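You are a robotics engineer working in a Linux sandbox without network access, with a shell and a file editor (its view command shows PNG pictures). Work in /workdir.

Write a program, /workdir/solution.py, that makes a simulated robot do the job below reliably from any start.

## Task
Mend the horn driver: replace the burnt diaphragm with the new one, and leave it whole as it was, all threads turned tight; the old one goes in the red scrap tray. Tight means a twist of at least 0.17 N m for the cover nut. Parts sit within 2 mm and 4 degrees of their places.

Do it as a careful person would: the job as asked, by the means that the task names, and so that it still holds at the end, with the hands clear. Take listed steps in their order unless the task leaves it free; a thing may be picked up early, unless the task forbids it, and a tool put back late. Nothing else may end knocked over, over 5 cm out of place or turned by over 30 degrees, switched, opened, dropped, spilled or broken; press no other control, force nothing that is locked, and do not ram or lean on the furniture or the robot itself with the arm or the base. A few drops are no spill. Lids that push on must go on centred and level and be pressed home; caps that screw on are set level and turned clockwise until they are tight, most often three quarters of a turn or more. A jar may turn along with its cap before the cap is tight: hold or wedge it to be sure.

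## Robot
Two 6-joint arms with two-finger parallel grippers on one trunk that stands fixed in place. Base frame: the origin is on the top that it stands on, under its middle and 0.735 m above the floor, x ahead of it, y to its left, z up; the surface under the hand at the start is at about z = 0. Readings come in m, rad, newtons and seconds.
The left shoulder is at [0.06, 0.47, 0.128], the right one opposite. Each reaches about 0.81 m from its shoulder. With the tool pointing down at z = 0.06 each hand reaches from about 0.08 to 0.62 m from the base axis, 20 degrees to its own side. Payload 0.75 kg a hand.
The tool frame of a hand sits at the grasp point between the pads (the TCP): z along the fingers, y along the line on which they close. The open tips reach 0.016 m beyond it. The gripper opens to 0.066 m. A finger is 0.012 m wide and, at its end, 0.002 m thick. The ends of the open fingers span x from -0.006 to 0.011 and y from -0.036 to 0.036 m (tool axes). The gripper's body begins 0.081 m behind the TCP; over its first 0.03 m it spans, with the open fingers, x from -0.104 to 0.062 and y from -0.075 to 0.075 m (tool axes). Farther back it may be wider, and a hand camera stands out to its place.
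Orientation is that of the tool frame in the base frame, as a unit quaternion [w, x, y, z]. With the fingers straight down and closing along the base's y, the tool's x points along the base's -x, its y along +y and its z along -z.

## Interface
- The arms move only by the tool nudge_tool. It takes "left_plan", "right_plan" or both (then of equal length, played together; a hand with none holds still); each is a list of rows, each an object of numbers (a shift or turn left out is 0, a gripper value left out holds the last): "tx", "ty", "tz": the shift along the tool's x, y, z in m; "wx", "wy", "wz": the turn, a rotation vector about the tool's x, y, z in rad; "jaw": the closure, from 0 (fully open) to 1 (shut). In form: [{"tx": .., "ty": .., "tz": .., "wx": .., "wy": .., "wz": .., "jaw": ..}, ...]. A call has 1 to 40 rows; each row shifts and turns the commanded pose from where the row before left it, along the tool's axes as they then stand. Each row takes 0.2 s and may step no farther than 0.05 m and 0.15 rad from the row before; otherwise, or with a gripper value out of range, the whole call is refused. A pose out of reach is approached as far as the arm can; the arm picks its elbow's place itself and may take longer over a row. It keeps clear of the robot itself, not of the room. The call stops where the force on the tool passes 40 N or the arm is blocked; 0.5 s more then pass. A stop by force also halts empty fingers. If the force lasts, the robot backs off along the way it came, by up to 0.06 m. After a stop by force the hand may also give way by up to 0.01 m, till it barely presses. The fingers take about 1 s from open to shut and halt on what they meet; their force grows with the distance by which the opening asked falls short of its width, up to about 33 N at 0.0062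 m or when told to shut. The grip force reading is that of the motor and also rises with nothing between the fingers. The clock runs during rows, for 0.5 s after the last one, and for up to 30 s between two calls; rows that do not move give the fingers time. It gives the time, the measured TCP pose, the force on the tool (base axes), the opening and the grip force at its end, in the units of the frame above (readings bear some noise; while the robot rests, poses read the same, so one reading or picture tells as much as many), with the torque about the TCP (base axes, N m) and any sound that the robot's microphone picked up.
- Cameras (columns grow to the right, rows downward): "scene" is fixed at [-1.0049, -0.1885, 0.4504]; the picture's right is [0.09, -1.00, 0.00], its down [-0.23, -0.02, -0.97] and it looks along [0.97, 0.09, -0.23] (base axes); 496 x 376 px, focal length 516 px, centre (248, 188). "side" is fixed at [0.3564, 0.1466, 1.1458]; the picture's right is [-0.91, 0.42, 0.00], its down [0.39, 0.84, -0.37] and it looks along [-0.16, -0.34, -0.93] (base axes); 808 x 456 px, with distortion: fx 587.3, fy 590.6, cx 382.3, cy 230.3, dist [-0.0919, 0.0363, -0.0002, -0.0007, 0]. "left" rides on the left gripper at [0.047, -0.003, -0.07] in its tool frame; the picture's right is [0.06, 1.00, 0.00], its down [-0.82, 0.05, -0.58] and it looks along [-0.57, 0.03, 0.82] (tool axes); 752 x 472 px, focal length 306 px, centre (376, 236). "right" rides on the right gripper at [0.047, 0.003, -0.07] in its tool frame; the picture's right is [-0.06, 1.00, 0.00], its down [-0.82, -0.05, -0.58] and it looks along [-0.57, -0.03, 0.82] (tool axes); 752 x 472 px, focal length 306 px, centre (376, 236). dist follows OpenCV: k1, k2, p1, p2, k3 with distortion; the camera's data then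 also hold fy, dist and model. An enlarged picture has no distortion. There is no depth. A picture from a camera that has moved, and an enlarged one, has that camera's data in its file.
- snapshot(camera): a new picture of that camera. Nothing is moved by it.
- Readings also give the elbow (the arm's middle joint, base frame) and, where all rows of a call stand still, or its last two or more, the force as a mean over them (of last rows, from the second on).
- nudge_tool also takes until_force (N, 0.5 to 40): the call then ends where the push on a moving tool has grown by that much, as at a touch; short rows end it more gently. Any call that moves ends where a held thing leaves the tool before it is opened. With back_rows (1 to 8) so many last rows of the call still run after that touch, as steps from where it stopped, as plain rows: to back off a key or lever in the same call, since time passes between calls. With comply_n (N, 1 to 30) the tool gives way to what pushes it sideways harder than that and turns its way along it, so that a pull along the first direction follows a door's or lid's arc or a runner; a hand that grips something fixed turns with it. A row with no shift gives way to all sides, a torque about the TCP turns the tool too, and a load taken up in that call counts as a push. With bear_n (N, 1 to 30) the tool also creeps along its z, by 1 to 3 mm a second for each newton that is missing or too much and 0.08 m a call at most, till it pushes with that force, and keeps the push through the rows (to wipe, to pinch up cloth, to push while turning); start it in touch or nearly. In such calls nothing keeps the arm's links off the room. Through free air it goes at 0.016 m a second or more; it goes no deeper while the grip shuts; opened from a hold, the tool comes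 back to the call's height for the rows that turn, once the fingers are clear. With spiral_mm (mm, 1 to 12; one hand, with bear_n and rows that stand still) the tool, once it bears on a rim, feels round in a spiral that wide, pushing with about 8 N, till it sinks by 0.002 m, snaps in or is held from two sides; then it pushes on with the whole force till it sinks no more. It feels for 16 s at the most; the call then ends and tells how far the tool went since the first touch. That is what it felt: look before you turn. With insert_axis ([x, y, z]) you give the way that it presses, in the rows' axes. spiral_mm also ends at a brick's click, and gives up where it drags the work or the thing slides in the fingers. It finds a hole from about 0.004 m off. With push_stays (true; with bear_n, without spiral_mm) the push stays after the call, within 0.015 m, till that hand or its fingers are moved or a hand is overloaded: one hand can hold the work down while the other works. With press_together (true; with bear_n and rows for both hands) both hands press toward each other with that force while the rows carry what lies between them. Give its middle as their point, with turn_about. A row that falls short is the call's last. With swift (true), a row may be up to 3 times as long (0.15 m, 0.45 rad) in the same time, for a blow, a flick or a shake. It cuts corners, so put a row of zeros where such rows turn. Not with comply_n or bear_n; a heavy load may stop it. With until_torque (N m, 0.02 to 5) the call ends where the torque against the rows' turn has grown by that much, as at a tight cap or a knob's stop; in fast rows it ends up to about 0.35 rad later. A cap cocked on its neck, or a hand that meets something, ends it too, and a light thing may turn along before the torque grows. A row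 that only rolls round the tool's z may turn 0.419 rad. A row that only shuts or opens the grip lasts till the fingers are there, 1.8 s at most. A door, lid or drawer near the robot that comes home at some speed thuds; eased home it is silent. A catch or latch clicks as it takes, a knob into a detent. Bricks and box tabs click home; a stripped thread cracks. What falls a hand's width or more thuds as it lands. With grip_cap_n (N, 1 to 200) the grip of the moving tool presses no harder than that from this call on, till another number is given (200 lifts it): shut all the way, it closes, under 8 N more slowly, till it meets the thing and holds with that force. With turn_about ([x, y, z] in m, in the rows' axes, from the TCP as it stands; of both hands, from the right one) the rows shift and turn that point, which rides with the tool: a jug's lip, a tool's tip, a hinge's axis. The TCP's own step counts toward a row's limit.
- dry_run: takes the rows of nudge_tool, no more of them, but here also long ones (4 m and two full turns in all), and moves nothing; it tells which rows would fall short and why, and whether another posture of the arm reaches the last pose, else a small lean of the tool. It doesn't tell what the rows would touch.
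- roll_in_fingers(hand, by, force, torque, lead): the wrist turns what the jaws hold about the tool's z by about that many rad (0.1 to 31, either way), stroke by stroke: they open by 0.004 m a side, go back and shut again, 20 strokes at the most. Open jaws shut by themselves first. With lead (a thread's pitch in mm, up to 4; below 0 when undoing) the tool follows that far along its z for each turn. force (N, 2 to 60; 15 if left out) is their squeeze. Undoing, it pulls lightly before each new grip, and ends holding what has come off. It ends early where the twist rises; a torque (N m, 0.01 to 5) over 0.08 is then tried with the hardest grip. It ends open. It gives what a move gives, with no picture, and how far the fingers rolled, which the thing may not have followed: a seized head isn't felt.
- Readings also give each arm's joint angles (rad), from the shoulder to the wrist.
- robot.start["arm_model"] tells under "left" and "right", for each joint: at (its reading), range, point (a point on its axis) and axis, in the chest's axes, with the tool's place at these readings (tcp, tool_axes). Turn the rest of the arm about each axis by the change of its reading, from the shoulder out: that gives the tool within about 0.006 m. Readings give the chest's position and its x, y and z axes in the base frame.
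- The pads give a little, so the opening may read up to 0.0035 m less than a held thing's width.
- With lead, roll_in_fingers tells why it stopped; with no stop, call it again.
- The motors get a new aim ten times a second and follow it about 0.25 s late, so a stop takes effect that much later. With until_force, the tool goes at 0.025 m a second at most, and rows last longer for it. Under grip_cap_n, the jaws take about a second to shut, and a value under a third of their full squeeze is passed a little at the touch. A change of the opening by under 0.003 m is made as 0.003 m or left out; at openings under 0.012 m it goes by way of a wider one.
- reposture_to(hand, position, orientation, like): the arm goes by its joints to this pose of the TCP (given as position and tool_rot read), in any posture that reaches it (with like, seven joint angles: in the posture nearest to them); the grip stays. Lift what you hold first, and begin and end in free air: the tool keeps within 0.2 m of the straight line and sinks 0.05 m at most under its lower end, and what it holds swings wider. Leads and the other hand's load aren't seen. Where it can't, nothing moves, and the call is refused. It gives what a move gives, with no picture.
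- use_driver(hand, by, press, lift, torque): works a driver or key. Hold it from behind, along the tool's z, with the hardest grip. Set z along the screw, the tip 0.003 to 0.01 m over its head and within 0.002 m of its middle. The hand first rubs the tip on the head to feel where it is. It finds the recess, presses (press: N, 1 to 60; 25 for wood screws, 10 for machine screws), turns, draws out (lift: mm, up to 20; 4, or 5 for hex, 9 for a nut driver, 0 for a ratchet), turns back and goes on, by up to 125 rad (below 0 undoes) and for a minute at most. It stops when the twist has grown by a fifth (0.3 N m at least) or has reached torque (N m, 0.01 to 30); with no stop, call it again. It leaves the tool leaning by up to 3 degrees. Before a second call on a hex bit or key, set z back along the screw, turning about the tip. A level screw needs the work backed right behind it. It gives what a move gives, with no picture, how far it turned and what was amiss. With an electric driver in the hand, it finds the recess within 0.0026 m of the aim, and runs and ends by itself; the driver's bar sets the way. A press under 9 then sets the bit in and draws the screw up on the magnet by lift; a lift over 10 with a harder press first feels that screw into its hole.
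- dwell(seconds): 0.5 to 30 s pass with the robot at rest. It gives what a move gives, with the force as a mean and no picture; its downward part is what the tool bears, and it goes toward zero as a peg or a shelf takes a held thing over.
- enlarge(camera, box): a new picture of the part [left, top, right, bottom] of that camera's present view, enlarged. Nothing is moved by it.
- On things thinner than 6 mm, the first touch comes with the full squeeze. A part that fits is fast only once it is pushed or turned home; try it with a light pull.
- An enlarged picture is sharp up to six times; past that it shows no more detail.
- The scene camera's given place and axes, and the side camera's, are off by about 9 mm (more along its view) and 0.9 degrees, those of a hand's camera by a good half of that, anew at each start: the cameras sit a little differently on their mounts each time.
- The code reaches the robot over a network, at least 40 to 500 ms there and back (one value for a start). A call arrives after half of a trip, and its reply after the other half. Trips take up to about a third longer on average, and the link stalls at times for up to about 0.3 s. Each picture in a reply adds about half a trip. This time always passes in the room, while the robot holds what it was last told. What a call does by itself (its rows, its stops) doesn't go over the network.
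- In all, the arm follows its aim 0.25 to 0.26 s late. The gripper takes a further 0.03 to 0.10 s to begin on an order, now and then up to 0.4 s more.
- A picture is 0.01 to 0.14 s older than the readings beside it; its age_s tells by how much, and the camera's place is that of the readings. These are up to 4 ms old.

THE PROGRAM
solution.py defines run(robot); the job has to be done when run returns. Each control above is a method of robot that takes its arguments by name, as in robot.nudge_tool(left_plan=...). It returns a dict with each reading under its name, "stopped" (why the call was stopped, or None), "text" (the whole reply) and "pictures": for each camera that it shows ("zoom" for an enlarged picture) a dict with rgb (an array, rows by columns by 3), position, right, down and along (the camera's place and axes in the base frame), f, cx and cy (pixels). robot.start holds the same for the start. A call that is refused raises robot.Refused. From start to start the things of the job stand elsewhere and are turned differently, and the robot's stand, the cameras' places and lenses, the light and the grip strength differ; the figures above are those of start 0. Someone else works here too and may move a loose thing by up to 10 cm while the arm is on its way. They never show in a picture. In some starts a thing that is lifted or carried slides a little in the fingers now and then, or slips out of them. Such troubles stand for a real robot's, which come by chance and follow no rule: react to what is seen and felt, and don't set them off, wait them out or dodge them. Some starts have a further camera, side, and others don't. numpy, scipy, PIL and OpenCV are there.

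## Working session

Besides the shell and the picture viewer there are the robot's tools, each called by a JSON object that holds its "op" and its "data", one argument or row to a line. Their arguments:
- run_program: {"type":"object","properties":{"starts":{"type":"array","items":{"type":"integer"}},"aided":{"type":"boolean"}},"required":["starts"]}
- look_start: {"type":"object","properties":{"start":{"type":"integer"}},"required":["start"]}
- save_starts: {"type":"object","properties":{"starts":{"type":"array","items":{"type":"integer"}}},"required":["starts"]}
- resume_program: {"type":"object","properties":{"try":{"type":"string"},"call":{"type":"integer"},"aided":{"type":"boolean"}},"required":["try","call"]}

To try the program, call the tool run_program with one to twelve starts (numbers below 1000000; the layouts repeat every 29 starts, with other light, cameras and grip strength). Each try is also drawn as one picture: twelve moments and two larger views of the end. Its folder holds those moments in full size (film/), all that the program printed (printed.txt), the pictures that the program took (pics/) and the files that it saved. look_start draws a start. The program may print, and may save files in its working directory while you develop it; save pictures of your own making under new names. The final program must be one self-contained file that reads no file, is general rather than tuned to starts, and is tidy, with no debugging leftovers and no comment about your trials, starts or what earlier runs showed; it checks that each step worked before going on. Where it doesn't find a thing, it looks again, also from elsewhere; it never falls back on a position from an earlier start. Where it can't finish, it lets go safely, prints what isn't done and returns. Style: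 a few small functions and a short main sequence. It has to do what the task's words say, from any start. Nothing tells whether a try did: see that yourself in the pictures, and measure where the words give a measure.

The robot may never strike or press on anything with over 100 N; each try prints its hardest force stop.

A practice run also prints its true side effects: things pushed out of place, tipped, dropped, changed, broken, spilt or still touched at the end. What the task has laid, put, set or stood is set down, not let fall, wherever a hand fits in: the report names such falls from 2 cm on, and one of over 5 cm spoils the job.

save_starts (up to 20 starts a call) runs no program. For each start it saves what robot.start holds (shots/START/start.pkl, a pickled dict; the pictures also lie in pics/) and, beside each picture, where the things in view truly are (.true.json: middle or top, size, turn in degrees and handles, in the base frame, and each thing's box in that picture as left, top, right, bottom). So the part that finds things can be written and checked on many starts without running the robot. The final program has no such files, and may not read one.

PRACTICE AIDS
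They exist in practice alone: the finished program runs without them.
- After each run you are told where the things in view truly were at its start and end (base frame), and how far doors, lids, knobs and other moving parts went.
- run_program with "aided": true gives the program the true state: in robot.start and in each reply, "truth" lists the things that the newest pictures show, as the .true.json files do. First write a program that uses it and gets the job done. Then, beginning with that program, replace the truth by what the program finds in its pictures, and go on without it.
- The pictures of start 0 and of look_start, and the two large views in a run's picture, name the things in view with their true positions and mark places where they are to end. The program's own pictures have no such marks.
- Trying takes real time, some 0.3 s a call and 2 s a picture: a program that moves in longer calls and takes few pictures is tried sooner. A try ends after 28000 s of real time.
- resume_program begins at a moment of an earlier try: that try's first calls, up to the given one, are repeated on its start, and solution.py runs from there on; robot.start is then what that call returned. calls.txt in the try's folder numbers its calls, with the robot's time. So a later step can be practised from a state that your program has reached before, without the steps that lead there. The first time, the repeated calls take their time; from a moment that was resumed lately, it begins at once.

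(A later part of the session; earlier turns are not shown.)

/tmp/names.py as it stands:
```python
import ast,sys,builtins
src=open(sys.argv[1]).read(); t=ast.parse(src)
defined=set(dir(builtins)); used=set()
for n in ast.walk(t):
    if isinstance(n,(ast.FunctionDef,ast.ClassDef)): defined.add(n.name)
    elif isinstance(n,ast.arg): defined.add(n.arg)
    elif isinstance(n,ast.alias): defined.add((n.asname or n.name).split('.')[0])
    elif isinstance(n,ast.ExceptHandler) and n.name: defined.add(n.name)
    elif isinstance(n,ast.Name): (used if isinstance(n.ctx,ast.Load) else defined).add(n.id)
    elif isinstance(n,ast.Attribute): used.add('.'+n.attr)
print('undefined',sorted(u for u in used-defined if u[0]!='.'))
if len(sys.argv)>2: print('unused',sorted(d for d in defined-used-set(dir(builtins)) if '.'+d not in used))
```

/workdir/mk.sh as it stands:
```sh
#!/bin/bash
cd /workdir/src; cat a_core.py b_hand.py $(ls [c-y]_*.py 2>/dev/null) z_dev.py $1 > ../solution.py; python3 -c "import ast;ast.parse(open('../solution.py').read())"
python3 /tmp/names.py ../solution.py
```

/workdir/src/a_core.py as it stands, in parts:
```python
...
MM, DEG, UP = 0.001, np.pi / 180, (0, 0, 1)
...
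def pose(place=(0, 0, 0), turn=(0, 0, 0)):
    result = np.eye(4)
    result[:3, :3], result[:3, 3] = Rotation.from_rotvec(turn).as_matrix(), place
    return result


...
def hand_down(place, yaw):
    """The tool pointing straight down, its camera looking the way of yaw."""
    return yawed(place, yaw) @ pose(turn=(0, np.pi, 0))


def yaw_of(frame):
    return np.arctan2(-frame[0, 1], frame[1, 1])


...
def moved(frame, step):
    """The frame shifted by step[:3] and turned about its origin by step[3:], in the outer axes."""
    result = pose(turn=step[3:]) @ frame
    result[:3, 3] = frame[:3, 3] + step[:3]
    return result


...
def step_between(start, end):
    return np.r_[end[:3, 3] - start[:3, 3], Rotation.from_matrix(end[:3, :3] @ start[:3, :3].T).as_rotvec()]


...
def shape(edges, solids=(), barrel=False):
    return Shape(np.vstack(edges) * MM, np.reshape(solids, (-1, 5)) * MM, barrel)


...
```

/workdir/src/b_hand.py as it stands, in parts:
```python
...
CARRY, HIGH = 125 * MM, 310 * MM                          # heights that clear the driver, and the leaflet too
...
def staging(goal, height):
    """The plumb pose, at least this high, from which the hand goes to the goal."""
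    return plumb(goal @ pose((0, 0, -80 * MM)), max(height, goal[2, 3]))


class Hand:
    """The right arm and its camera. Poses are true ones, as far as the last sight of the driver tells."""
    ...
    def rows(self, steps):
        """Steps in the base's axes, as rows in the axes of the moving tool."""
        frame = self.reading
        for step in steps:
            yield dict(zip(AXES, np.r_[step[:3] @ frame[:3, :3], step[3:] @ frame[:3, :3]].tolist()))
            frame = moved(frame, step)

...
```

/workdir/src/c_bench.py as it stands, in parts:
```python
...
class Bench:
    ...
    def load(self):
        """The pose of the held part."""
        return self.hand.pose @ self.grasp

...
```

```bash
cd /workdir && grep -vE "dry_run|sight_driver|check_grasp NUT 10|travel t" runs/030_start230/trace.txt | awk '!/sighting/ || /0\.[7-9][0-9]* tilt| 1.0 tilt/' | sed -E 's/ +/ /g' | cut -c1-135 | head -90
```

```text
RESUME ('027_start230', 2, 166)
dropped
 168 sees NUT 15 0.35 [ 2.11 -1.84 -4.1 ] mm [ 0.18 -0.39 0.01] deg at [ 245.51 -177.23 61.9 ]
182 travel t 441.4 [ 308.76 -210.82 177.64] yaw 163 lean 1 F [-4.6, -4.2, -1.9] gap 0.066
 sighting 183 second nut 0.74 tilt 90 [312, -162, 12]
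187 find second nut t 441.4 [ 308.45 -211.39 177. ] yaw 163 lean 1 F [-4.6, -4.2, -1.9] gap 0.066
187 recover second nut t 441.4 [ 308.45 -211.39 177. ] yaw 163 lean 1 F [-4.6, -4.2, -1.9] gap 0.066
193 travel t 465.9 [ 303.55 -178.29 57.3 ] yaw 62 lean 25 F [-0.3, -0.5, 1.8] gap 0.036
 194 sees NUT 20 0.59 [ 5.95 -1.35 0.55] mm [-3.45 -6.43 -1.56] deg at [ 314.63 -169.3 12.15]
194 inspect second nut t 465.9 [ 303.55 -178.29 57.3 ] yaw 62 lean 25 F [-0.3, -0.5, 1.8] gap 0.036
198 travel t 470.7 [ 308.15 -180.29 58.4 ] yaw 60 lean 25 F [-1.9, -1.7, -3.2] gap 0.036
 199 sees NUT 20 0.94 [-0.31 -0.11 -0.12] mm [0.17 0.23 0.23] deg at [ 322.79 -154.6 12.13]
 201 sees NUT 5 0.9 [-0.42 0.39 -0.43] mm [0.39 0.76 0.05] deg at [ 322.36 -154.21 11.7 ]
 ! 204 stopped in row 2 (right hand): the force on the tool passed its limit at 40 N (the readings are from after the stop); the comman
204 reach_for RAISED Mishap('the hand met something') t 477.0 [ 317.35 -167.69 23.5 ] yaw 60 lean 26 F [-0.9, -1.6, 1.2] gap 0.0361
the hand met something
 206 sees NUT 15 0.89 [-0.05 0.37 -0.22] mm [0.08 0.1 0.13] deg at [ 322.31 -153.84 11.48]
206 recover second nut t 477.8 [ 317.35 -167.69 23.6 ] yaw 60 lean 26 F [-1.9, -1.7, -1.2] gap 0.036
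210 travel t 481.6 [ 307.15 -180.79 57.2 ] yaw 61 lean 25 F [4.3, 3.1, -3.7] gap 0.036
 211 sees NUT 20 0.93 [ 0.34 -0.22 0.37] mm [ 0.14 -0.15 0.1 ] deg at [ 322.65 -154.06 11.85]
 213 sees NUT 5 0.87 [-0.36 -0.07 -0.14] mm [ 0.04 0.44 -0.02] deg at [ 322.3 -154.13 11.71]
 ! 216 stopped in row 2 (right hand): the force on the tool passed its limit at 46 N (the readings are from after the stop); the comman
216 reach_for RAISED Mishap('the hand met something') t 487.5 [ 316.35 -167.79 23.7 ] yaw 61 lean 26 F [-1.9, -1.4, 1.5] gap 0.0361
the hand met something
 218 sees NUT 15 0.83 [ 0.04 -0.03 -0.19] mm [-0.05 -0.02 0.11] deg at [ 322.33 -154.15 11.51]
218 recover second nut t 488.3 [ 316.35 -167.79 23.8 ] yaw 61 lean 26 F [-1.6, -1.1, -0.8] gap 0.0361
222 travel t 492.1 [ 306.55 -180.19 56.1 ] yaw 61 lean 25 F [4.1, 2.3, -3.2] gap 0.036
 223 sees NUT 20 0.86 [1.28 0.31 0.87] mm [-0.03 -0.2 -0.17] deg at [ 323.61 -153.84 12.38]
 226 sees NUT 5 0.87 [-1.65 -1.23 -1.08] mm [ 0. 0.13 -0.15] deg at [ 321.96 -155.08 11.3 ]
 ! 230 stopped in row 2 (right hand): the force on the tool passed its limit at 40 N (the readings are from after the stop); the comman
230 reach_for RAISED Mishap('the hand met something') t 499.9 [ 315.15 -168.99 23.7 ] yaw 61 lean 25 F [-2.5, -1.8, 1.6] gap 0.0361
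the hand met something
 232 sees NUT 15 0.88 [0.26 1.03 0.45] mm [ 0.23 -0.04 0.25] deg at [ 322.22 -154.05 11.76]
232 recover second nut t 500.7 [ 315.15 -168.89 23.8 ] yaw 61 lean 26 F [-1.8, -1.6, 0.1] gap 0.0361
240 travel t 514.7 [ 307.25 -178.89 56.4 ] yaw -119 lean 25 F [-0.6, 0.0, 1.9] gap 0.036
 241 sees NUT 20 0.6 [ 0.13 -0.32 4.95] mm [ 0.9 -0.5 0.16] deg at [ 322.35 -154.37 16.71]
256 travel t 547.2 [ 273.51 -113.97 177.82] yaw -60 lean 1 F [5.5, 7.4, 1.4] gap 0.066
267 travel t 573.0 [ 239.27 -173.49 181.86] yaw 0 lean 1 F [3.1, 5.4, 0.8] gap 0.066
278 travel t 596.0 [ 273.27 -235.19 180.68] yaw 60 lean 1 F [5.1, 4.2, 1.4] gap 0.066
289 travel t 626.6 [ 342.93 -235.12 180.59] yaw 120 lean 2 F [-4.3, -2.5, -2.3] gap 0.066
291 find second nut t 626.6 [ 342.63 -235.36 180.21] yaw 120 lean 2 F [-4.3, -2.5, -2.3] gap 0.066
298 travel t 651.1 [ 304.83 -168.76 65.51] yaw -119 lean 12 F [-3.1, -3.3, -0.4] gap 0.036
 299 sees NUT 20 0.56 [ 0.76 -0.25 -0.87] mm [ 1.05 -0.9 -2.61] deg at [ 315.83 -152.18 13.45]
299 inspect second nut t 651.1 [ 304.83 -168.76 65.51] yaw -119 lean 12 F [-3.1, -3.3, -0.4] gap 0.036
303 travel t 656.0 [ 306.83 -169.56 65.81] yaw -122 lean 12 F [-0.5, -0.5, 0.8] gap 0.036
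 304 sees NUT 20 0.58 [-0. -0.29 -1.03] mm [-2.79 -5.23 0.91] deg at [ 317.66 -153.33 13.61]
318 travel t 686.4 [ 275.96 -105.65 179.95] yaw -62 lean 2 F [-3.7, -6.0, -3.1] gap 0.066
329 travel t 711.7 [ 239.28 -164.42 182.7 ] yaw -2 lean 2 F [2.9, 4.4, 0.8] gap 0.066
 sighting 330 second nut 0.79 tilt 11 [208, -146, 119]
331 find second nut t 711.7 [ 238.94 -165.1 182.6 ] yaw -2 lean 2 F [2.9, 4.4, 0.8] gap 0.066
335 travel t 724.8 [ 207.74 -146.2 171.4 ] yaw -3 lean 2 F [-0.2, -0.1, 3.0] gap 0.036
 336 sees NUT 20 0.57 [-6.15 4.07 -5.54] mm [-3.26 -0.83 11.65] deg at [ 203.33 -142.56 106.61]
336 inspect second nut t 724.8 [ 208.37 -145.83 171.33] yaw -3 lean 1 F [-0.2, -0.1, 3.0] gap 0.036
340 travel t 730.7 [ 202.47 -141.63 166.33] yaw -1 lean 0 F [1.9, 3.7, 1.8] gap 0.036
 341 sees NUT 20 0.51 [-0.69 0.11 -1.55] mm [ 2.98 0.25 -8.43] deg at [ 203.92 -140.91 106.21]
354 travel t 754.1 [ 132.19 -143.26 180.22] yaw 0 lean 0 F [1.1, 6.3, 2.3] gap 0.066
365 travel t 776.0 [ 165.87 -203.61 182.07] yaw 60 lean 1 F [2.6, 5.3, 1.0] gap 0.066
377 travel t 804.6 [ 236.51 -202.19 181.21] yaw 120 lean 2 F [1.7, 2.8, -0.7] gap 0.066
388 travel t 831.8 [ 272.11 -142.12 181.83] yaw -180 lean 2 F [-2.9, -5.0, -2.7] gap 0.066
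399 travel t 863.3 [168.32 -81.11 179.69] yaw -60 lean 1 F [-0.8, -4.6, -1.5] gap 0.066
411 travel t 889.1 [166.22 -78.8 309.84] yaw -60 lean 0 F [-0.1, 0.6, 1.1] gap 0.066
422 travel t 917.8 [ 131.44 -141.37 311.57] yaw 0 lean 2 F [1.7, 7.2, 4.1] gap 0.066
424 find second nut t 917.8 [ 131.4 -139.25 310.23] yaw -1 lean 2 F [1.7, 7.2, 4.1] gap 0.066
431 travel t 941.2 [ 306.9 -170.55 62.53] yaw -119 lean 12 F [0.7, 0.2, 2.8] gap 0.036
 432 sees NUT 20 0.67 [ 4.07 1.96 -0.76] mm [ 0.45 3.2 -2.14] deg at [ 319.93 -150.57 14.37]
432 inspect second nut t 941.2 [ 306.9 -170.55 62.53] yaw -119 lean 12 F [0.7, 0.2, 2.8] gap 0.036
440 travel t 955.1 [ 304.3 -175.55 61.73] yaw 58 lean 26 F [-2.0, -1.7, 0.2] gap 0.036
 441 sees NUT 20 0.88 [ 4.09 -1.93 -1.11] mm [-2.15 -9.52 1.52] deg at [ 324.16 -152.5 13.36]
 443 sees NUT 5 0.86 [-0.44 0.23 -0.67] mm [0.94 0.45 0.36] deg at [ 323.71 -152.28 12.68]
 448 sees NUT 4 0.87 [-0.44 0.3 -0.45] mm [ 0.13 0.22 -0.05] deg at [ 323.27 -151.97 12.24]
452 reach_for second nut t 966.4 [ 318. -164.55 24.13] yaw 58 lean 25 F [-1.6, -8.8, 16.4] gap 0.0357
453 grip second nut t 967.4 [ 313.5 -160.15 24.53] yaw 58 lean 25 F [-1.5, -3.5, 7.9] gap 0.0222
 455 check_grasp NUT 4 0.97 [-2.95 2.88 1.59] mm [ 3.41 1.74 -1.99] deg at [ 319.33 -146.85 24.04]
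the second nut sits askew in the fingers
462 travel t 984.0 [ 403. -194.05 48.83] yaw -31 lean 37 F [-1.9, -0.7, 1.5] gap 0.0221
 463 check_grasp NUT 4 0.97 [-1.92 1.25 -2.98] mm [0.32 0.99 0.4 ] deg at [ 398.57 -190.57 29.35]
 466 check_grasp NUT 4 0.58 [-1.63 -0.33 -8.41] mm [-3.45 -1.93 0.2 ] deg at [ 396.69 -189.11 -4.01]
 469 sees NUT 10 0.38 [ 4.16 -0.71 1.28] mm [2.65 5.18 0.15] deg at [ 405.72 -191.49 4.98]
469 set_down RAISED Mishap('the second nut did not stay as it was put') t 993.1 [ 430.1 -209.45 40.13] yaw -31 lean 37 F [-7.3, -2.6, -
469 recover RAISED Mishap('the second nut did not stay as it was put') t 993.1 [ 430.1 -209.45 40.13] yaw -31 lean 37 F [-7.3, -2.6, -0
the second nut did not stay as it was put
 471 sees NUT 15 0.41 [ 3.77 -0.8 0.71] mm [ 2.29 5.54 -0.19] deg at [ 405.33 -191.57 4.41]
 sighting 475 second nut 1.0 tilt 6 [401, -189, 6]
476 find second nut t 998.7 [ 428.5 -212.75 145.73] yaw -31 lean 1 F [5.7, 3.3, -0.2] gap 0.066
476 recover second nut t 998.7 [ 428.5 -212.75 145.73] yaw -31 lean 1 F [5.7, 3.3, -0.2] gap 0.066
481 travel t 1012.1 [ 404.5 -199.65 58.73] yaw -67 lean 12 F [1.2, 0.2, 1.3] gap 0.036
 482 sees NUT 20 0.98 [ 0.9 -2.19 0.59] mm [ 0.84 0.02 -0.12] deg at [ 401.89 -192.36 0.6 ]
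482 inspect second nut t 1012.1 [ 404.5 -199.65 58.73] yaw -67 lean 12 F [1.2, 0.2, 1.3] gap 0.036
488 travel t 1021.7 [ 411.5 -197.85 62.93] yaw -37 lean 11 F [0.6, 0.3, 2.9] gap 0.036
 489 sees NUT 20 1.0 [-0.66 0.46 -0.73] mm [0.43 0.47 0.04] deg at [ 402.33 -192.51 0.48]
```

```bash
cd /workdir && cat > final.sh <<'EOF'
#!/bin/bash
cd /workdir/src; cat a_core.py b_hand.py c_bench.py d_job.py > ../solution.py; python3 /tmp/names.py ../solution.py x; awk 'length>120{print FNR": "length}' ../solution.py; wc -l ../solution.py
EOF
chmod +x final.sh; ./final.sh; grep -n "print\|open(" solution.py; tail -n +1 runs/024_start*/printed.txt | head -20; grep -E "travel.*lean (1[0-9]|[2-9][0-9])" runs/024*/trace.txt | cut -c1-120 | head
```

```text
undefined []
unused ['_', '__init__', 'run']
1338 ../solution.py
1302:            print(mishap)
1335:        print("The driver is mended.")
1337:        print(f"Gave up, because {trouble}. Not done: {', '.join(name for name, _ in todo)}.")
==> runs/024_start107/printed.txt <==
  ! 79 stopped in row 3 (right hand): the held thing left the tool; the commanded pose is now the measured one  [-0.2, -1.7, 0.1] 0.0
79 travel RAISED Slipped('the part slipped out') t 188.0 [106.85 -28.53 139.08] yaw -15 lean 2 F [-0.2, -1.7, 0.1] gap 0.0
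79 set_down RAISED Slipped('the part slipped out') t 188.0 [106.85 -28.53 139.08] yaw -15 lean 2 F [-0.2, -1.7, 0.1] gap 0.0
the part slipped out
===== 8 tighten the second nut real 1113 cpu 74
ALL DONE


==> runs/024_start12/printed.txt <==
===== 8 tighten the second nut real 1104 cpu 53
ALL DONE


==> runs/024_start200/printed.txt <==
===== 8 tighten the second nut real 1128 cpu 67
ALL DONE


==> runs/024_start201/printed.txt <==
runs/024_start203/trace.txt:211 travel  t 480.9 [ 53.14 -96.48  63.15] yaw -17 lean 12 F [-0.2, 1.3, -3.6] gap 0.0619
runs/024_start203/trace.txt:228 travel  t 503.9 [  72.44 -146.08   55.95] yaw -17 lean 13 F [-1.0, -3.7, -0.7] gap 0.047
runs/024_start74/trace.txt:570 travel  t 1201.0 [  73.34 -139.51   44.47] yaw 11 lean 47 F [2.4, -3.8, 0.5] gap 0.0359
runs/024_start74/trace.txt:610 travel  t 1298.6 [  71.37 -140.69   48.48] yaw 11 lean 47 F [2.2, -3.9, 1.1] gap 0.0359
runs/024_start74/trace.txt:716 travel  t 1579.2 [ 176.01 -104.49  122.51] yaw 48 lean 11 F [-2.1, -6.3, -1.1] gap 0.0359
runs/024_start74/trace.txt:800 travel  t 1796.0 [  72.56 -135.79   47.03] yaw 10 lean 47 F [1.5, -5.0, 1.1] gap 0.0359
runs/024_start74/trace.txt:912 travel  t 2095.4 [  70.26 -141.64   49.94] yaw 13 lean 47 F [1.4, -3.8, 0.9] gap 0.0359
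```

{"op": "run_program", "data": {
  "starts": [1000,1001,1002,1003,1004,1005,1006,1007,1008,1009,1010,1011]
}}

```text
start 1000: the program ran to its end; ended at 1056 s after 557 calls; force stops 0; side effects: none; picture: runs/031_start1000/film.png
truly, at the start (base frame, m): new diaphragm middle [0.089, -0.228, 0.011], turned -108.0 degrees; back cover middle [0.145, -0.074, 0.073], turned -45.0 degrees; cover nut middle [0.114, -0.043, 0.072], turned -45.0 degrees; cover nut middle [0.176, -0.105, 0.072], turned -45.0 degrees; red scrap tray top [0.293, -0.237, 0.004], turned -45.0 degrees; red scrap tray middle [0.293, -0.237, 0.015], turned -45.0 degrees
truly, at the end (base frame, m): new diaphragm middle [0.145, -0.073, 0.064], turned 161.0 degrees; back cover middle [0.145, -0.074, 0.073], turned -45.0 degrees; cover nut middle [0.114, -0.043, 0.072], turned 168.0 degrees; cover nut middle [0.176, -0.105, 0.072], turned -173.0 degrees; burnt diaphragm middle [0.293, -0.234, 0.015], turned -135.0 degrees; red scrap tray top [0.294, -0.237, 0.004], turned -45.0 degrees; leaflet middle [0.289, 0.073, 0.133], turned -44.0 degrees; red scrap tray middle [0.294, -0.237, 0.015], turned -45.0 degrees
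The driver is mended.

start 1001: the program ran to its end; ended at 1059 s after 571 calls; force stops 0; side effects: none; picture: runs/031_start1001/film.png
truly, at the start (base frame, m): new diaphragm middle [0.069, -0.112, 0.011], turned 42.0 degrees; back cover middle [0.216, -0.145, 0.073], turned -45.0 degrees; cover nut middle [0.185, -0.114, 0.072], turned -45.0 degrees; cover nut middle [0.247, -0.176, 0.072], turned -45.0 degrees; red scrap tray top [0.364, -0.308, 0.004], turned -45.0 degrees; red scrap tray middle [0.364, -0.308, 0.015], turned -45.0 degrees; leaflet middle [0.369, -0.014, 0.133], turned -40.0 degrees
truly, at the end (base frame, m): new diaphragm middle [0.216, -0.144, 0.064], turned -33.0 degrees; back cover middle [0.216, -0.144, 0.073], turned -45.0 degrees; cover nut middle [0.185, -0.114, 0.072], turned 103.0 degrees; cover nut middle [0.247, -0.176, 0.072], turned -148.0 degrees; burnt diaphragm middle [0.369, -0.305, 0.015], turned -134.0 degrees; red scrap tray top [0.364, -0.308, 0.004], turned -45.0 degrees; leaflet middle [0.369, -0.014, 0.133], turned -40.0 degrees; red scrap tray middle [0.364, -0.308, 0.015], turned -45.0 degrees
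The driver is mended.

start 1002: the program ran to its end; ended at 1066 s after 609 calls; force stops 0; side effects: none; picture: runs/031_start1002/film.png
truly, at the start (base frame, m): new diaphragm middle [0.095, -0.182, 0.011], turned 78.0 degrees; back cover middle [0.145, -0.074, 0.073], turned -45.0 degrees; cover nut middle [0.114, -0.043, 0.072], turned -45.0 degrees; cover nut middle [0.176, -0.105, 0.072], turned -45.0 degrees; red scrap tray top [0.293, -0.237, 0.004], turned -45.0 degrees; red scrap tray middle [0.293, -0.237, 0.015], turned -45.0 degrees
truly, at the end (base frame, m): new diaphragm middle [0.145, -0.074, 0.064], turned -6.0 degrees; back cover middle [0.145, -0.074, 0.073], turned -45.0 degrees; cover nut middle [0.114, -0.043, 0.072], turned 8.0 degrees; cover nut middle [0.176, -0.105, 0.072], turned -170.0 degrees; burnt diaphragm middle [0.291, -0.238, 0.015], turned -136.0 degrees; red scrap tray top [0.293, -0.237, 0.004], turned -45.0 degrees; leaflet middle [0.352, 0.025, 0.133], turned -38.0 degrees; red scrap tray middle [0.293, -0.237, 0.015], turned -45.0 degrees
The driver is mended.

start 1003: the program ran to its end; ended at 1093 s after 669 calls; force stops 0; side effects: none; picture: runs/031_start1003/film.png
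truly, at the start (base frame, m): new diaphragm middle [0.102, -0.042, 0.011], turned -10.0 degrees; back cover middle [0.216, -0.145, 0.073], turned -45.0 degrees; cover nut middle [0.185, -0.114, 0.072], turned -45.0 degrees; cover nut middle [0.247, -0.176, 0.072], turned -45.0 degrees; red scrap tray top [0.364, -0.308, 0.004], turned -45.0 degrees; red scrap tray middle [0.364, -0.308, 0.015], turned -45.0 degrees
truly, at the end (base frame, m): new diaphragm middle [0.216, -0.145, 0.064], turned -54.0 degrees; back cover middle [0.216, -0.145, 0.073], turned -45.0 degrees; cover nut middle [0.185, -0.114, 0.072], turned 42.0 degrees; cover nut middle [0.247, -0.176, 0.072], turned 168.0 degrees; burnt diaphragm middle [0.365, -0.307, 0.015], turned -135.0 degrees; red scrap tray top [0.364, -0.308, 0.004], turned -45.0 degrees; leaflet middle [0.334, 0.018, 0.133], turned -39.0 degrees; red scrap tray middle [0.364, -0.308, 0.015], turned -45.0 degrees
the new diaphragm sits askew in the fingers
the new diaphragm sits askew in the fingers
the part slipped out
The driver is mended.

start 1004: the program ran to its end; ended at 1656 s after 893 calls; force stops 0; side effects: none; picture: runs/031_start1004/film.png
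truly, at the start (base frame, m): new diaphragm middle [0.109, -0.026, 0.011], turned 1.0 degrees; back cover middle [0.216, -0.145, 0.073], turned -45.0 degrees; cover nut middle [0.185, -0.114, 0.072], turned -45.0 degrees; cover nut middle [0.247, -0.176, 0.072], turned -45.0 degrees; red scrap tray top [0.364, -0.308, 0.004], turned -45.0 degrees; red scrap tray middle [0.364, -0.308, 0.015], turned -45.0 degrees
truly, at the end (base frame, m): new diaphragm middle [0.216, -0.144, 0.064], turned -44.0 degrees; back cover middle [0.216, -0.145, 0.073], turned -45.0 degrees; cover nut middle [0.185, -0.114, 0.072], turned 33.0 degrees; cover nut middle [0.247, -0.176, 0.072], turned 168.0 degrees; burnt diaphragm middle [0.368, -0.304, 0.015], turned -134.0 degrees; red scrap tray top [0.365, -0.307, 0.004], turned -45.0 degrees; red scrap tray middle [0.365, -0.307, 0.015], turned -45.0 degrees; leaflet middle [0.456, -0.008, 0.133], turned -42.0 degrees
the part slipped out
the cover is not between the fingers
the cover is not between the fingers
the cover is not between the fingers
the cover is not between the fingers
the cover is not between the fingers
the cover is not between the fingers
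the cover is not between the fingers
the cover is not between the fingers
the cover sits askew in the fingers
the new diaphragm sits askew in the fingers
the part slipped out
The driver is mended.

start 1005: the program ran to its end; ended at 1158 s after 639 calls; force stops 0; side effects: none; picture: runs/031_start1005/film.png
truly, at the start (base frame, m): new diaphragm middle [0.019, -0.139, 0.011], turned -87.0 degrees; back cover middle [0.216, -0.145, 0.073], turned -45.0 degrees; cover nut middle [0.185, -0.114, 0.072], turned -45.0 degrees; cover nut middle [0.247, -0.176, 0.072], turned -45.0 degrees; red scrap tray top [0.364, -0.308, 0.004], turned -45.0 degrees; red scrap tray middle [0.364, -0.308, 0.015], turned -45.0 degrees; leaflet middle [0.368, 0.003, 0.133], turned -39.0 degrees
truly, at the end (base frame, m): new diaphragm middle [0.216, -0.145, 0.064], turned -174.0 degrees; back cover middle [0.217, -0.145, 0.073], turned -45.0 degrees; cover nut middle [0.185, -0.114, 0.072], turned 99.0 degrees; cover nut middle [0.247, -0.176, 0.072], turned -167.0 degrees; burnt diaphragm middle [0.367, -0.305, 0.015], turned -131.0 degrees; red scrap tray top [0.365, -0.307, 0.004], turned -45.0 degrees; leaflet middle [0.368, 0.003, 0.133], turned -39.0 degrees; red scrap tray middle [0.365, -0.307, 0.015], turned -45.0 degrees
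The driver is mended.

start 1006: the program ran to its end; ended at 507 s after 186 calls; force stops 0; side effects: none; picture: runs/031_start1006/film.png
truly, at the start (base frame, m): new diaphragm middle [0.072, -0.187, 0.011], turned 132.0 degrees; back cover middle [0.145, -0.074, 0.073], turned -45.0 degrees; cover nut middle [0.114, -0.043, 0.072], turned -45.0 degrees; cover nut middle [0.176, -0.105, 0.072], turned -45.0 degrees; red scrap tray top [0.293, -0.237, 0.004], turned -45.0 degrees; red scrap tray middle [0.293, -0.237, 0.015], turned -45.0 degrees
truly, at the end (base frame, m): new diaphragm middle [0.072, -0.187, 0.011], turned 132.0 degrees; back cover middle [-0.094, -0.173, 0.013], turned -46.0 degrees; cover nut middle [0.007, -0.162, 0.007], turned 27.0 degrees; cover nut middle [0.169, -0.208, 0.007], turned -21.0 degrees; burnt diaphragm middle [0.145, -0.074, 0.064], turned -45.0 degrees; red scrap tray top [0.293, -0.237, 0.004], turned -45.0 degrees; red scrap tray middle [0.293, -0.237, 0.015], turned -45.0 degrees
Gave up, because the hand does not reach there. Not done: scrap the burnt diaphragm, fit the new diaphragm, put the cover on, tighten the first nut, tighten the second nut.

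start 1007: the program ran to its end; ended at 1251 s after 684 calls; force stops 0; side effects: none; picture: runs/031_start1007/film.png
truly, at the start (base frame, m): new diaphragm middle [0.118, -0.049, 0.011], turned -25.0 degrees; back cover middle [0.216, -0.145, 0.073], turned -45.0 degrees; cover nut middle [0.185, -0.114, 0.072], turned -45.0 degrees; cover nut middle [0.247, -0.176, 0.072], turned -45.0 degrees; red scrap tray top [0.364, -0.308, 0.004], turned -45.0 degrees; red scrap tray middle [0.364, -0.308, 0.015], turned -45.0 degrees; leaflet middle [0.393, -0.018, 0.133], turned -30.0 degrees
truly, at the end (base frame, m): new diaphragm middle [0.216, -0.144, 0.064], turned -146.0 degrees; back cover middle [0.215, -0.145, 0.073], turned -45.0 degrees; cover nut middle [0.185, -0.114, 0.072], turned -12.0 degrees; cover nut middle [0.247, -0.176, 0.072], turned -140.0 degrees; burnt diaphragm middle [0.357, -0.313, 0.015], turned -136.0 degrees; red scrap tray top [0.365, -0.307, 0.004], turned -45.0 degrees; leaflet middle [0.393, -0.018, 0.133], turned -30.0 degrees; red scrap tray middle [0.365, -0.307, 0.015], turned -45.0 degrees
the cover sits askew in the fingers
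The driver is mended.

start 1008: the program ran to its end; ended at 1364 s after 816 calls; force stops 0; side effects: none; picture: runs/031_start1008/film.png
truly, at the start (base frame, m): new diaphragm middle [0.038, -0.184, 0.011], turned 132.0 degrees; back cover middle [0.145, -0.074, 0.073], turned -45.0 degrees; cover nut middle [0.114, -0.043, 0.072], turned -45.0 degrees; cover nut middle [0.176, -0.105, 0.072], turned -45.0 degrees; red scrap tray top [0.293, -0.237, 0.004], turned -45.0 degrees; red scrap tray middle [0.293, -0.237, 0.015], turned -45.0 degrees
truly, at the end (base frame, m): new diaphragm middle [0.145, -0.074, 0.064], turned 42.0 degrees; back cover middle [0.146, -0.074, 0.073], turned -45.0 degrees; cover nut middle [0.114, -0.043, 0.072], turned -19.0 degrees; cover nut middle [0.176, -0.105, 0.072], turned -147.0 degrees; burnt diaphragm middle [0.292, -0.237, 0.015], turned -135.0 degrees; red scrap tray top [0.294, -0.237, 0.004], turned -45.0 degrees; leaflet middle [0.38, -0.002, 0.133], turned -57.0 degrees; red scrap tray middle [0.294, -0.237, 0.015], turned -45.0 degrees
the part slipped out
the first nut sits askew in the fingers
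the first nut did not stay as it was put
the first nut sits askew in the fingers
the first nut did not stay as it was put
the part slipped out
The driver is mended.

start 1009: the program ran to its end; ended at 1166 s after 672 calls; force stops 1, the hardest at 40 N; side effects: none; picture: runs/031_start1009/film.png
truly, at the start (base frame, m): new diaphragm middle [0.059, -0.182, 0.011], turned -81.0 degrees; back cover middle [0.145, -0.074, 0.073], turned -45.0 degrees; cover nut middle [0.114, -0.043, 0.072], turned -45.0 degrees; cover nut middle [0.176, -0.105, 0.072], turned -45.0 degrees; red scrap tray top [0.293, -0.237, 0.004], turned -45.0 degrees; red scrap tray middle [0.293, -0.237, 0.015], turned -45.0 degrees
truly, at the end (base frame, m): new diaphragm middle [0.146, -0.074, 0.064], turned -165.0 degrees; back cover middle [0.145, -0.074, 0.073], turned -45.0 degrees; cover nut middle [0.114, -0.043, 0.072], turned 74.0 degrees; cover nut middle [0.176, -0.105, 0.072], turned -145.0 degrees; burnt diaphragm middle [0.292, -0.237, 0.015], turned -135.0 degrees; red scrap tray top [0.294, -0.237, 0.004], turned -45.0 degrees; red scrap tray middle [0.294, -0.237, 0.015], turned -45.0 degrees; leaflet middle [0.405, 0.039, 0.133], turned -50.0 degrees
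the hand met something
The driver is mended.

start 1010: the program ran to its end; ended at 1118 s after 634 calls; force stops 0; side effects: none; picture: runs/031_start1010/film.png
truly, at the start (base frame, m): new diaphragm middle [0.043, -0.188, 0.011], turned 131.0 degrees; back cover middle [0.145, -0.074, 0.073], turned -45.0 degrees; cover nut middle [0.114, -0.043, 0.072], turned -45.0 degrees; cover nut middle [0.176, -0.105, 0.072], turned -45.0 degrees; red scrap tray top [0.293, -0.237, 0.004], turned -45.0 degrees; red scrap tray middle [0.293, -0.237, 0.015], turned -45.0 degrees; leaflet middle [0.323, 0.072, 0.133], turned -43.0 degrees
truly, at the end (base frame, m): new diaphragm middle [0.145, -0.074, 0.064], turned 41.0 degrees; back cover middle [0.145, -0.074, 0.073], turned -45.0 degrees; cover nut middle [0.114, -0.043, 0.072], turned 33.0 degrees; cover nut middle [0.176, -0.105, 0.072], turned -111.0 degrees; burnt diaphragm middle [0.292, -0.239, 0.015], turned -135.0 degrees; red scrap tray top [0.294, -0.237, 0.004], turned -45.0 degrees; leaflet middle [0.323, 0.072, 0.133], turned -43.0 degrees; red scrap tray middle [0.294, -0.237, 0.015], turned -45.0 degrees
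The driver is mended.

start 1011: the program ran to its end; ended at 1076 s after 656 calls; force stops 1, the hardest at 40 N; side effects: none; picture: runs/031_start1011/film.png
truly, at the start (base frame, m): new diaphragm middle [0.023, -0.178, 0.011], turned 91.0 degrees; back cover middle [0.145, -0.074, 0.073], turned -45.0 degrees; cover nut middle [0.114, -0.043, 0.072], turned -45.0 degrees; cover nut middle [0.176, -0.105, 0.072], turned -45.0 degrees; red scrap tray top [0.293, -0.237, 0.004], turned -45.0 degrees; red scrap tray middle [0.293, -0.237, 0.015], turned -45.0 degrees; leaflet middle [0.196, 0.153, 0.133], turned -33.0 degrees
truly, at the end (base frame, m): new diaphragm middle [0.145, -0.074, 0.064], turned 1.0 degrees; back cover middle [0.146, -0.074, 0.073], turned -45.0 degrees; cover nut middle [0.114, -0.043, 0.072], turned 11.0 degrees; cover nut middle [0.176, -0.105, 0.072], turned 162.0 degrees; burnt diaphragm middle [0.293, -0.236, 0.015], turned -135.0 degrees; red scrap tray top [0.294, -0.237, 0.004], turned -45.0 degrees; red scrap tray middle [0.294, -0.237, 0.015], turned -45.0 degrees; leaflet middle [0.196, 0.153, 0.133], turned -33.0 degrees
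the hand met something
The driver is mended.
```

```bash
cd /workdir; cp solution.py old/final_v1.py
```

```text
(no output)
```

View /workdir/runs/031_start1006/film.png

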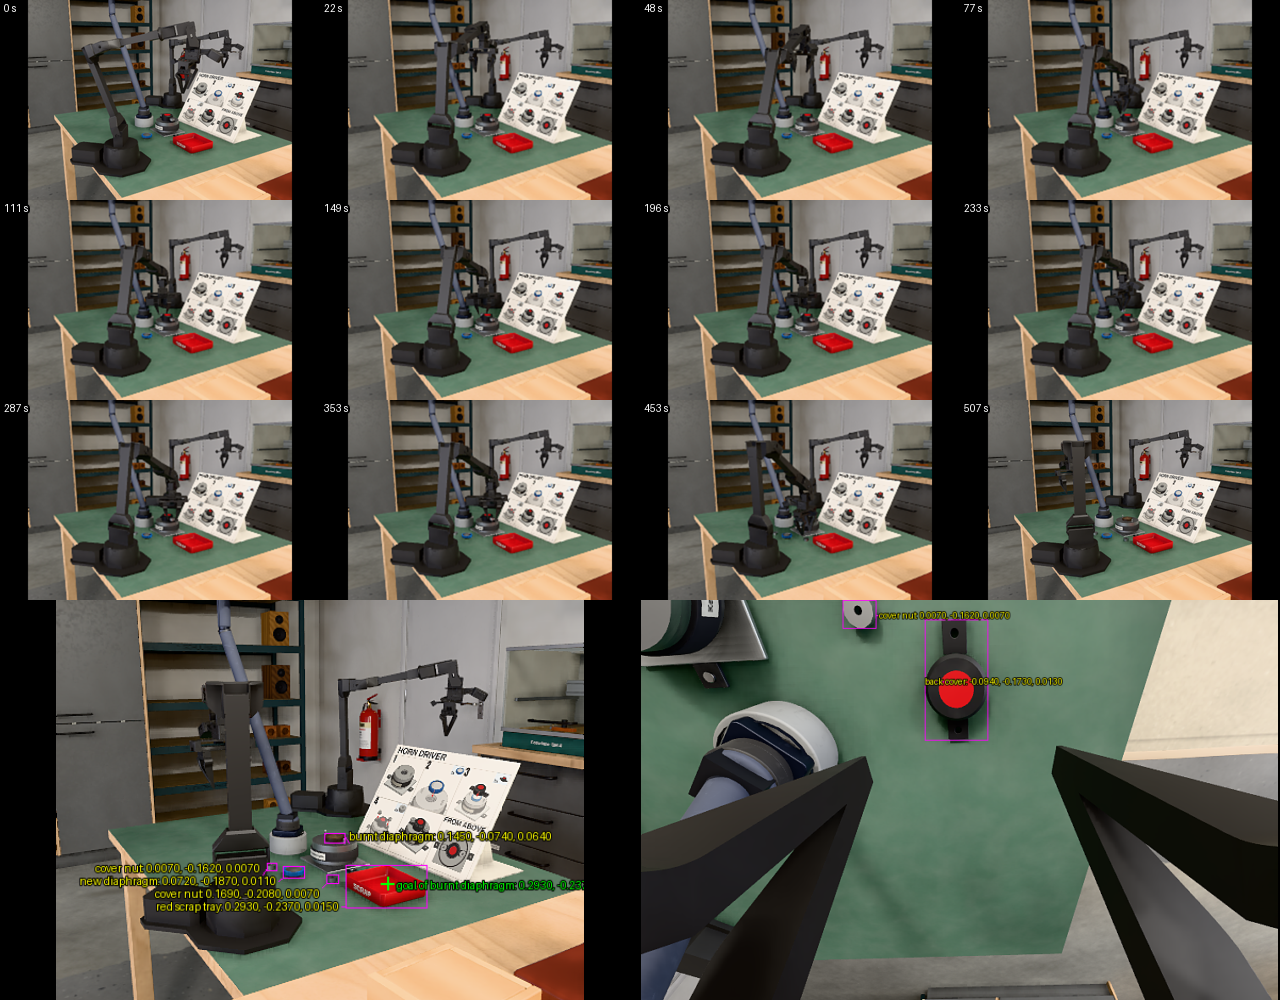

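```bash
cd /workdir; ls runs/031_start1006 runs/031_start1006/pics | tail -22 | tr '\n' ' '; tail -42 runs/031_start1006/calls.txt | tr '\n' ';'; echo; for r in 1009 1011; do grep -vE "^[0-9]+ [0-9.]+ s (nudge_tool|snapshot|dry_run|enlarge)$" runs/031_start$r/calls.txt | head; done
```

```text
161_right.json 161_right.png 163_right.json 163_right.png 173_right.json 173_right.png 179_right.json 179_right.png 184_right.json 184_right.png 192_right.json 192_right.png 194_right.json 194_right.png 198_right.json 198_right.png 201_right.json 201_right.png 211_right.json 211_right.png 216_right.json 216_right.png 145 438.3 s nudge_tool;146 440.6 s nudge_tool;147 441.0 s snapshot;148 443.1 s nudge_tool;149 447.0 s nudge_tool;150 448.3 s nudge_tool;151 450.4 s nudge_tool;152 450.9 s snapshot;153 452.8 s nudge_tool;154 453.4 s dry_run;155 453.9 s dry_run;156 456.0 s nudge_tool;157 458.3 s nudge_tool;158 459.6 s nudge_tool;159 460.1 s snapshot;160 462.7 s nudge_tool;161 463.1 s snapshot;162 465.5 s nudge_tool;163 466.9 s nudge_tool;164 468.2 s nudge_tool;165 468.6 s snapshot;166 471.1 s nudge_tool;167 473.5 s nudge_tool;168 473.9 s snapshot;169 475.8 s dry_run;170 476.3 s dry_run;171 479.7 s nudge_tool;172 483.0 s nudge_tool;173 484.4 s nudge_tool;174 488.9 s nudge_tool;175 490.3 s nudge_tool;176 491.6 s nudge_tool;177 492.0 s snapshot;178 494.1 s nudge_tool;179 498.1 s nudge_tool;180 499.4 s nudge_tool;181 501.5 s nudge_tool;182 501.9 s snapshot;183 503.5 s nudge_tool;184 504.2 s dry_run;185 504.6 s dry_run;186 507.1 s nudge_tool;
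```

```bash
cd /workdir && cat > src/t15.py <<'EOF'
def main(robot):
    start = pickle.load(open(sorted(__import__('glob').glob('/workdir/shots/*/start.pkl'))[0], 'rb'))
    now = robot.start; robot.start = dict(start, **{k: v for k, v in now.items() if k != 'pictures'})
    hand = Hand(robot); print(now['right_joint angles'], hand.pose[:3, 3], yaw_of(hand.pose) / DEG, now.get('arm_model', {}).get('right', {}).get('range'))
    for yaw in (-45, 135):
        goal = hand_down((0.145, -0.074, 0.08), yaw * DEG)
        crossing = hand.crossing(staging(goal, CARRY)); print(crossing)
        for up in (0, 0.08, 0.18):
            steps = [np.r_[0, 0, up, 0, 0, 0], crossing, step_between(moved(moved(hand.pose, np.r_[0, 0, up, 0, 0, 0]), crossing), goal)]
            print(up, robot.dry_run(right_plan=list(hand.rows(steps)))['text'][:500])
    print('end'); print('end')
EOF
./mk.sh t15.py
```

```text
undefined []
```

{"op": "resume_program", "data": {
  "try": "031_start1006",
  "call": 183,
  "aided": true
}}

```text
start 1006: the program ran to its end; ended at 506 s after 6 calls; force stops 0; side effects: none; picture: runs/032_start1006/film.png
truly, at the start (base frame, m): new diaphragm middle [0.072, -0.187, 0.011], turned 132.0 degrees; back cover middle [0.145, -0.074, 0.073], turned -45.0 degrees; cover nut middle [0.114, -0.043, 0.072], turned -45.0 degrees; cover nut middle [0.176, -0.105, 0.072], turned -45.0 degrees; red scrap tray top [0.293, -0.237, 0.004], turned -45.0 degrees; red scrap tray middle [0.293, -0.237, 0.015], turned -45.0 degrees
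truly, at the end (base frame, m): new diaphragm middle [0.072, -0.187, 0.011], turned 132.0 degrees; back cover middle [-0.094, -0.173, 0.013], turned -46.0 degrees; cover nut middle [0.007, -0.162, 0.007], turned 27.0 degrees; cover nut middle [0.169, -0.208, 0.007], turned -21.0 degrees; burnt diaphragm middle [0.145, -0.074, 0.064], turned -45.0 degrees; red scrap tray top [0.293, -0.237, 0.004], turned -45.0 degrees; red scrap tray middle [0.293, -0.237, 0.015], turned -45.0 degrees
end
```

```bash
cd /workdir && cat runs/032*/trace.txt | cut -c1-600; cp old/final_v1.py solution.py
```

```text
[2.103, 0.145, 0.0, 1.991, -0.087, 1.038, -0.309] [-0.1  -0.16  0.06] 140.89867431923645 [[-3.05433, 3.05433], [-1.81514, 1.22173], [0.0, 0.0], [0.03491, 3.10669], [-3.05433, 3.05433], [-1.8326, 2.19911], [-3.05433, 3.05433]]
[ 0.25  0.09  0.07  0.    0.   -3.24]
    dry_run  row 2, 3 (row 2: the arm would meet the robot's body; short by 0.204 m and 2.426 
0 right hand would fall short: row 2, 3 (row 2: the arm would meet the robot's body; short by 0.204 m and 2.426 rad; another posture of the arm reaches the last pose)
0.08 every row is in reach
0.18 every row is in reach
[ 0.25  0.09  0.07  0.    0.   -0.1 ]
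0 every row is in reach
0.08 every row is in reach
0.18 every row is in reach
end
end
```

```bash
cd /workdir && ls runs/031_start1004/pics | grep png | wc -l; ls runs/031_start1004/pics | grep png | tr '\n' ' ' | sed 's/_right.png//g; s/_zoom.png/z/g' | cut -c1-1500; cat runs/031_start1004/pics/$(ls runs/031_start1004/pics | grep json | sed -n 20p); ls runs/031_start1004
```

```text
215
000_left.png 000 000_scene.png 000_side.png 006 007z 008 012 016 020 025 030 035 039 044 047 049 055 060 063 066 070 073 079 086 089 092 095 100 108 114 120 122 124 129 132 135 140 143 145 148 150 153 155 158 163 169 175 181 183 188 193 200 203 204z 210 214 216 221 224 232 234 238 244 251 253 256 260 267 270 274 277 283 285 288 296 304 306 308 312 318 320 323 329 336 338 342 345 354 356 358 362 370 373 376 383 385 389 395 399 404 411 413 418 426 433 437 442 450 452 457 461 467 469 471 473 475 478 485 488 491 499 501 506 512 517 519 521 523 525 527 529 531 533 535 537 539 541 543 545 548 550 552 555 562 564 567 573 578 580 584 589 594 596 598 600 602 604 606 608 610 612 614 617 624 627 629 632 636 638 640 642 644 646 648 650 652 655 661 663 667 669 674 677 681 683 700 720 739 759 781 795 803 805 808 811 817 819 821 823 826 830 832 834 836 843 845 847 849 851 868 889 907 926 947 
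{"position": [0.1659, -0.0683, 0.1636], "right": [0.9614, 0.2753, -0.0085], "down": [0.2323, -0.7939, 0.562], "along": [0.148, -0.5422, -0.8271], "f": 306.5, "cx": 376.0, "cy": 236.0, "age_s": 0.091}calls.txt
film
film.png
pics
printed.txt
solution.py
```

```bash
cd /workdir && cat > /tmp/ps.py <<'EOF'
import sys,glob,cv2,numpy as np,json
cols=int(sys.argv[1]); ims=[]
for a in sys.argv[2:]:
    run,ks=a.split(':')
    for k in ks.split(','):
        f=sorted(glob.glob(f'runs/{run}/pics/{int(k):03d}_*.png'))[0]; im=cv2.imread(f); im=(255*(im/255.)**.8).astype(np.uint8); p=json.load(open(f[:-3]+'json'))['position']
        im=cv2.resize(im,(752,472)); cv2.putText(im,f'{k} {(np.array(p)*1e3).round().astype(int)}',(5,30),0,1,(0,255,255),2); ims.append(im)
s=min(1,2.0/cols); ims=[cv2.resize(i,None,fx=s,fy=s,interpolation=cv2.INTER_AREA) for i in ims]; h,w=ims[0].shape[:2]
o=np.zeros((h*-(-len(ims)//cols),w*cols,3),np.uint8)
for k,i in enumerate(ims): o[k//cols*h:k//cols*h+h,k%cols*w:k%cols*w+w]=i
cv2.imwrite('v/a.png',o)
EOF
python3 /tmp/ps.py 4 031_start1004:183,188,193,200,203,210,216,221,224,232,238,244,256,277,323,358,376,383,385,389
```

```text
(no output)
```

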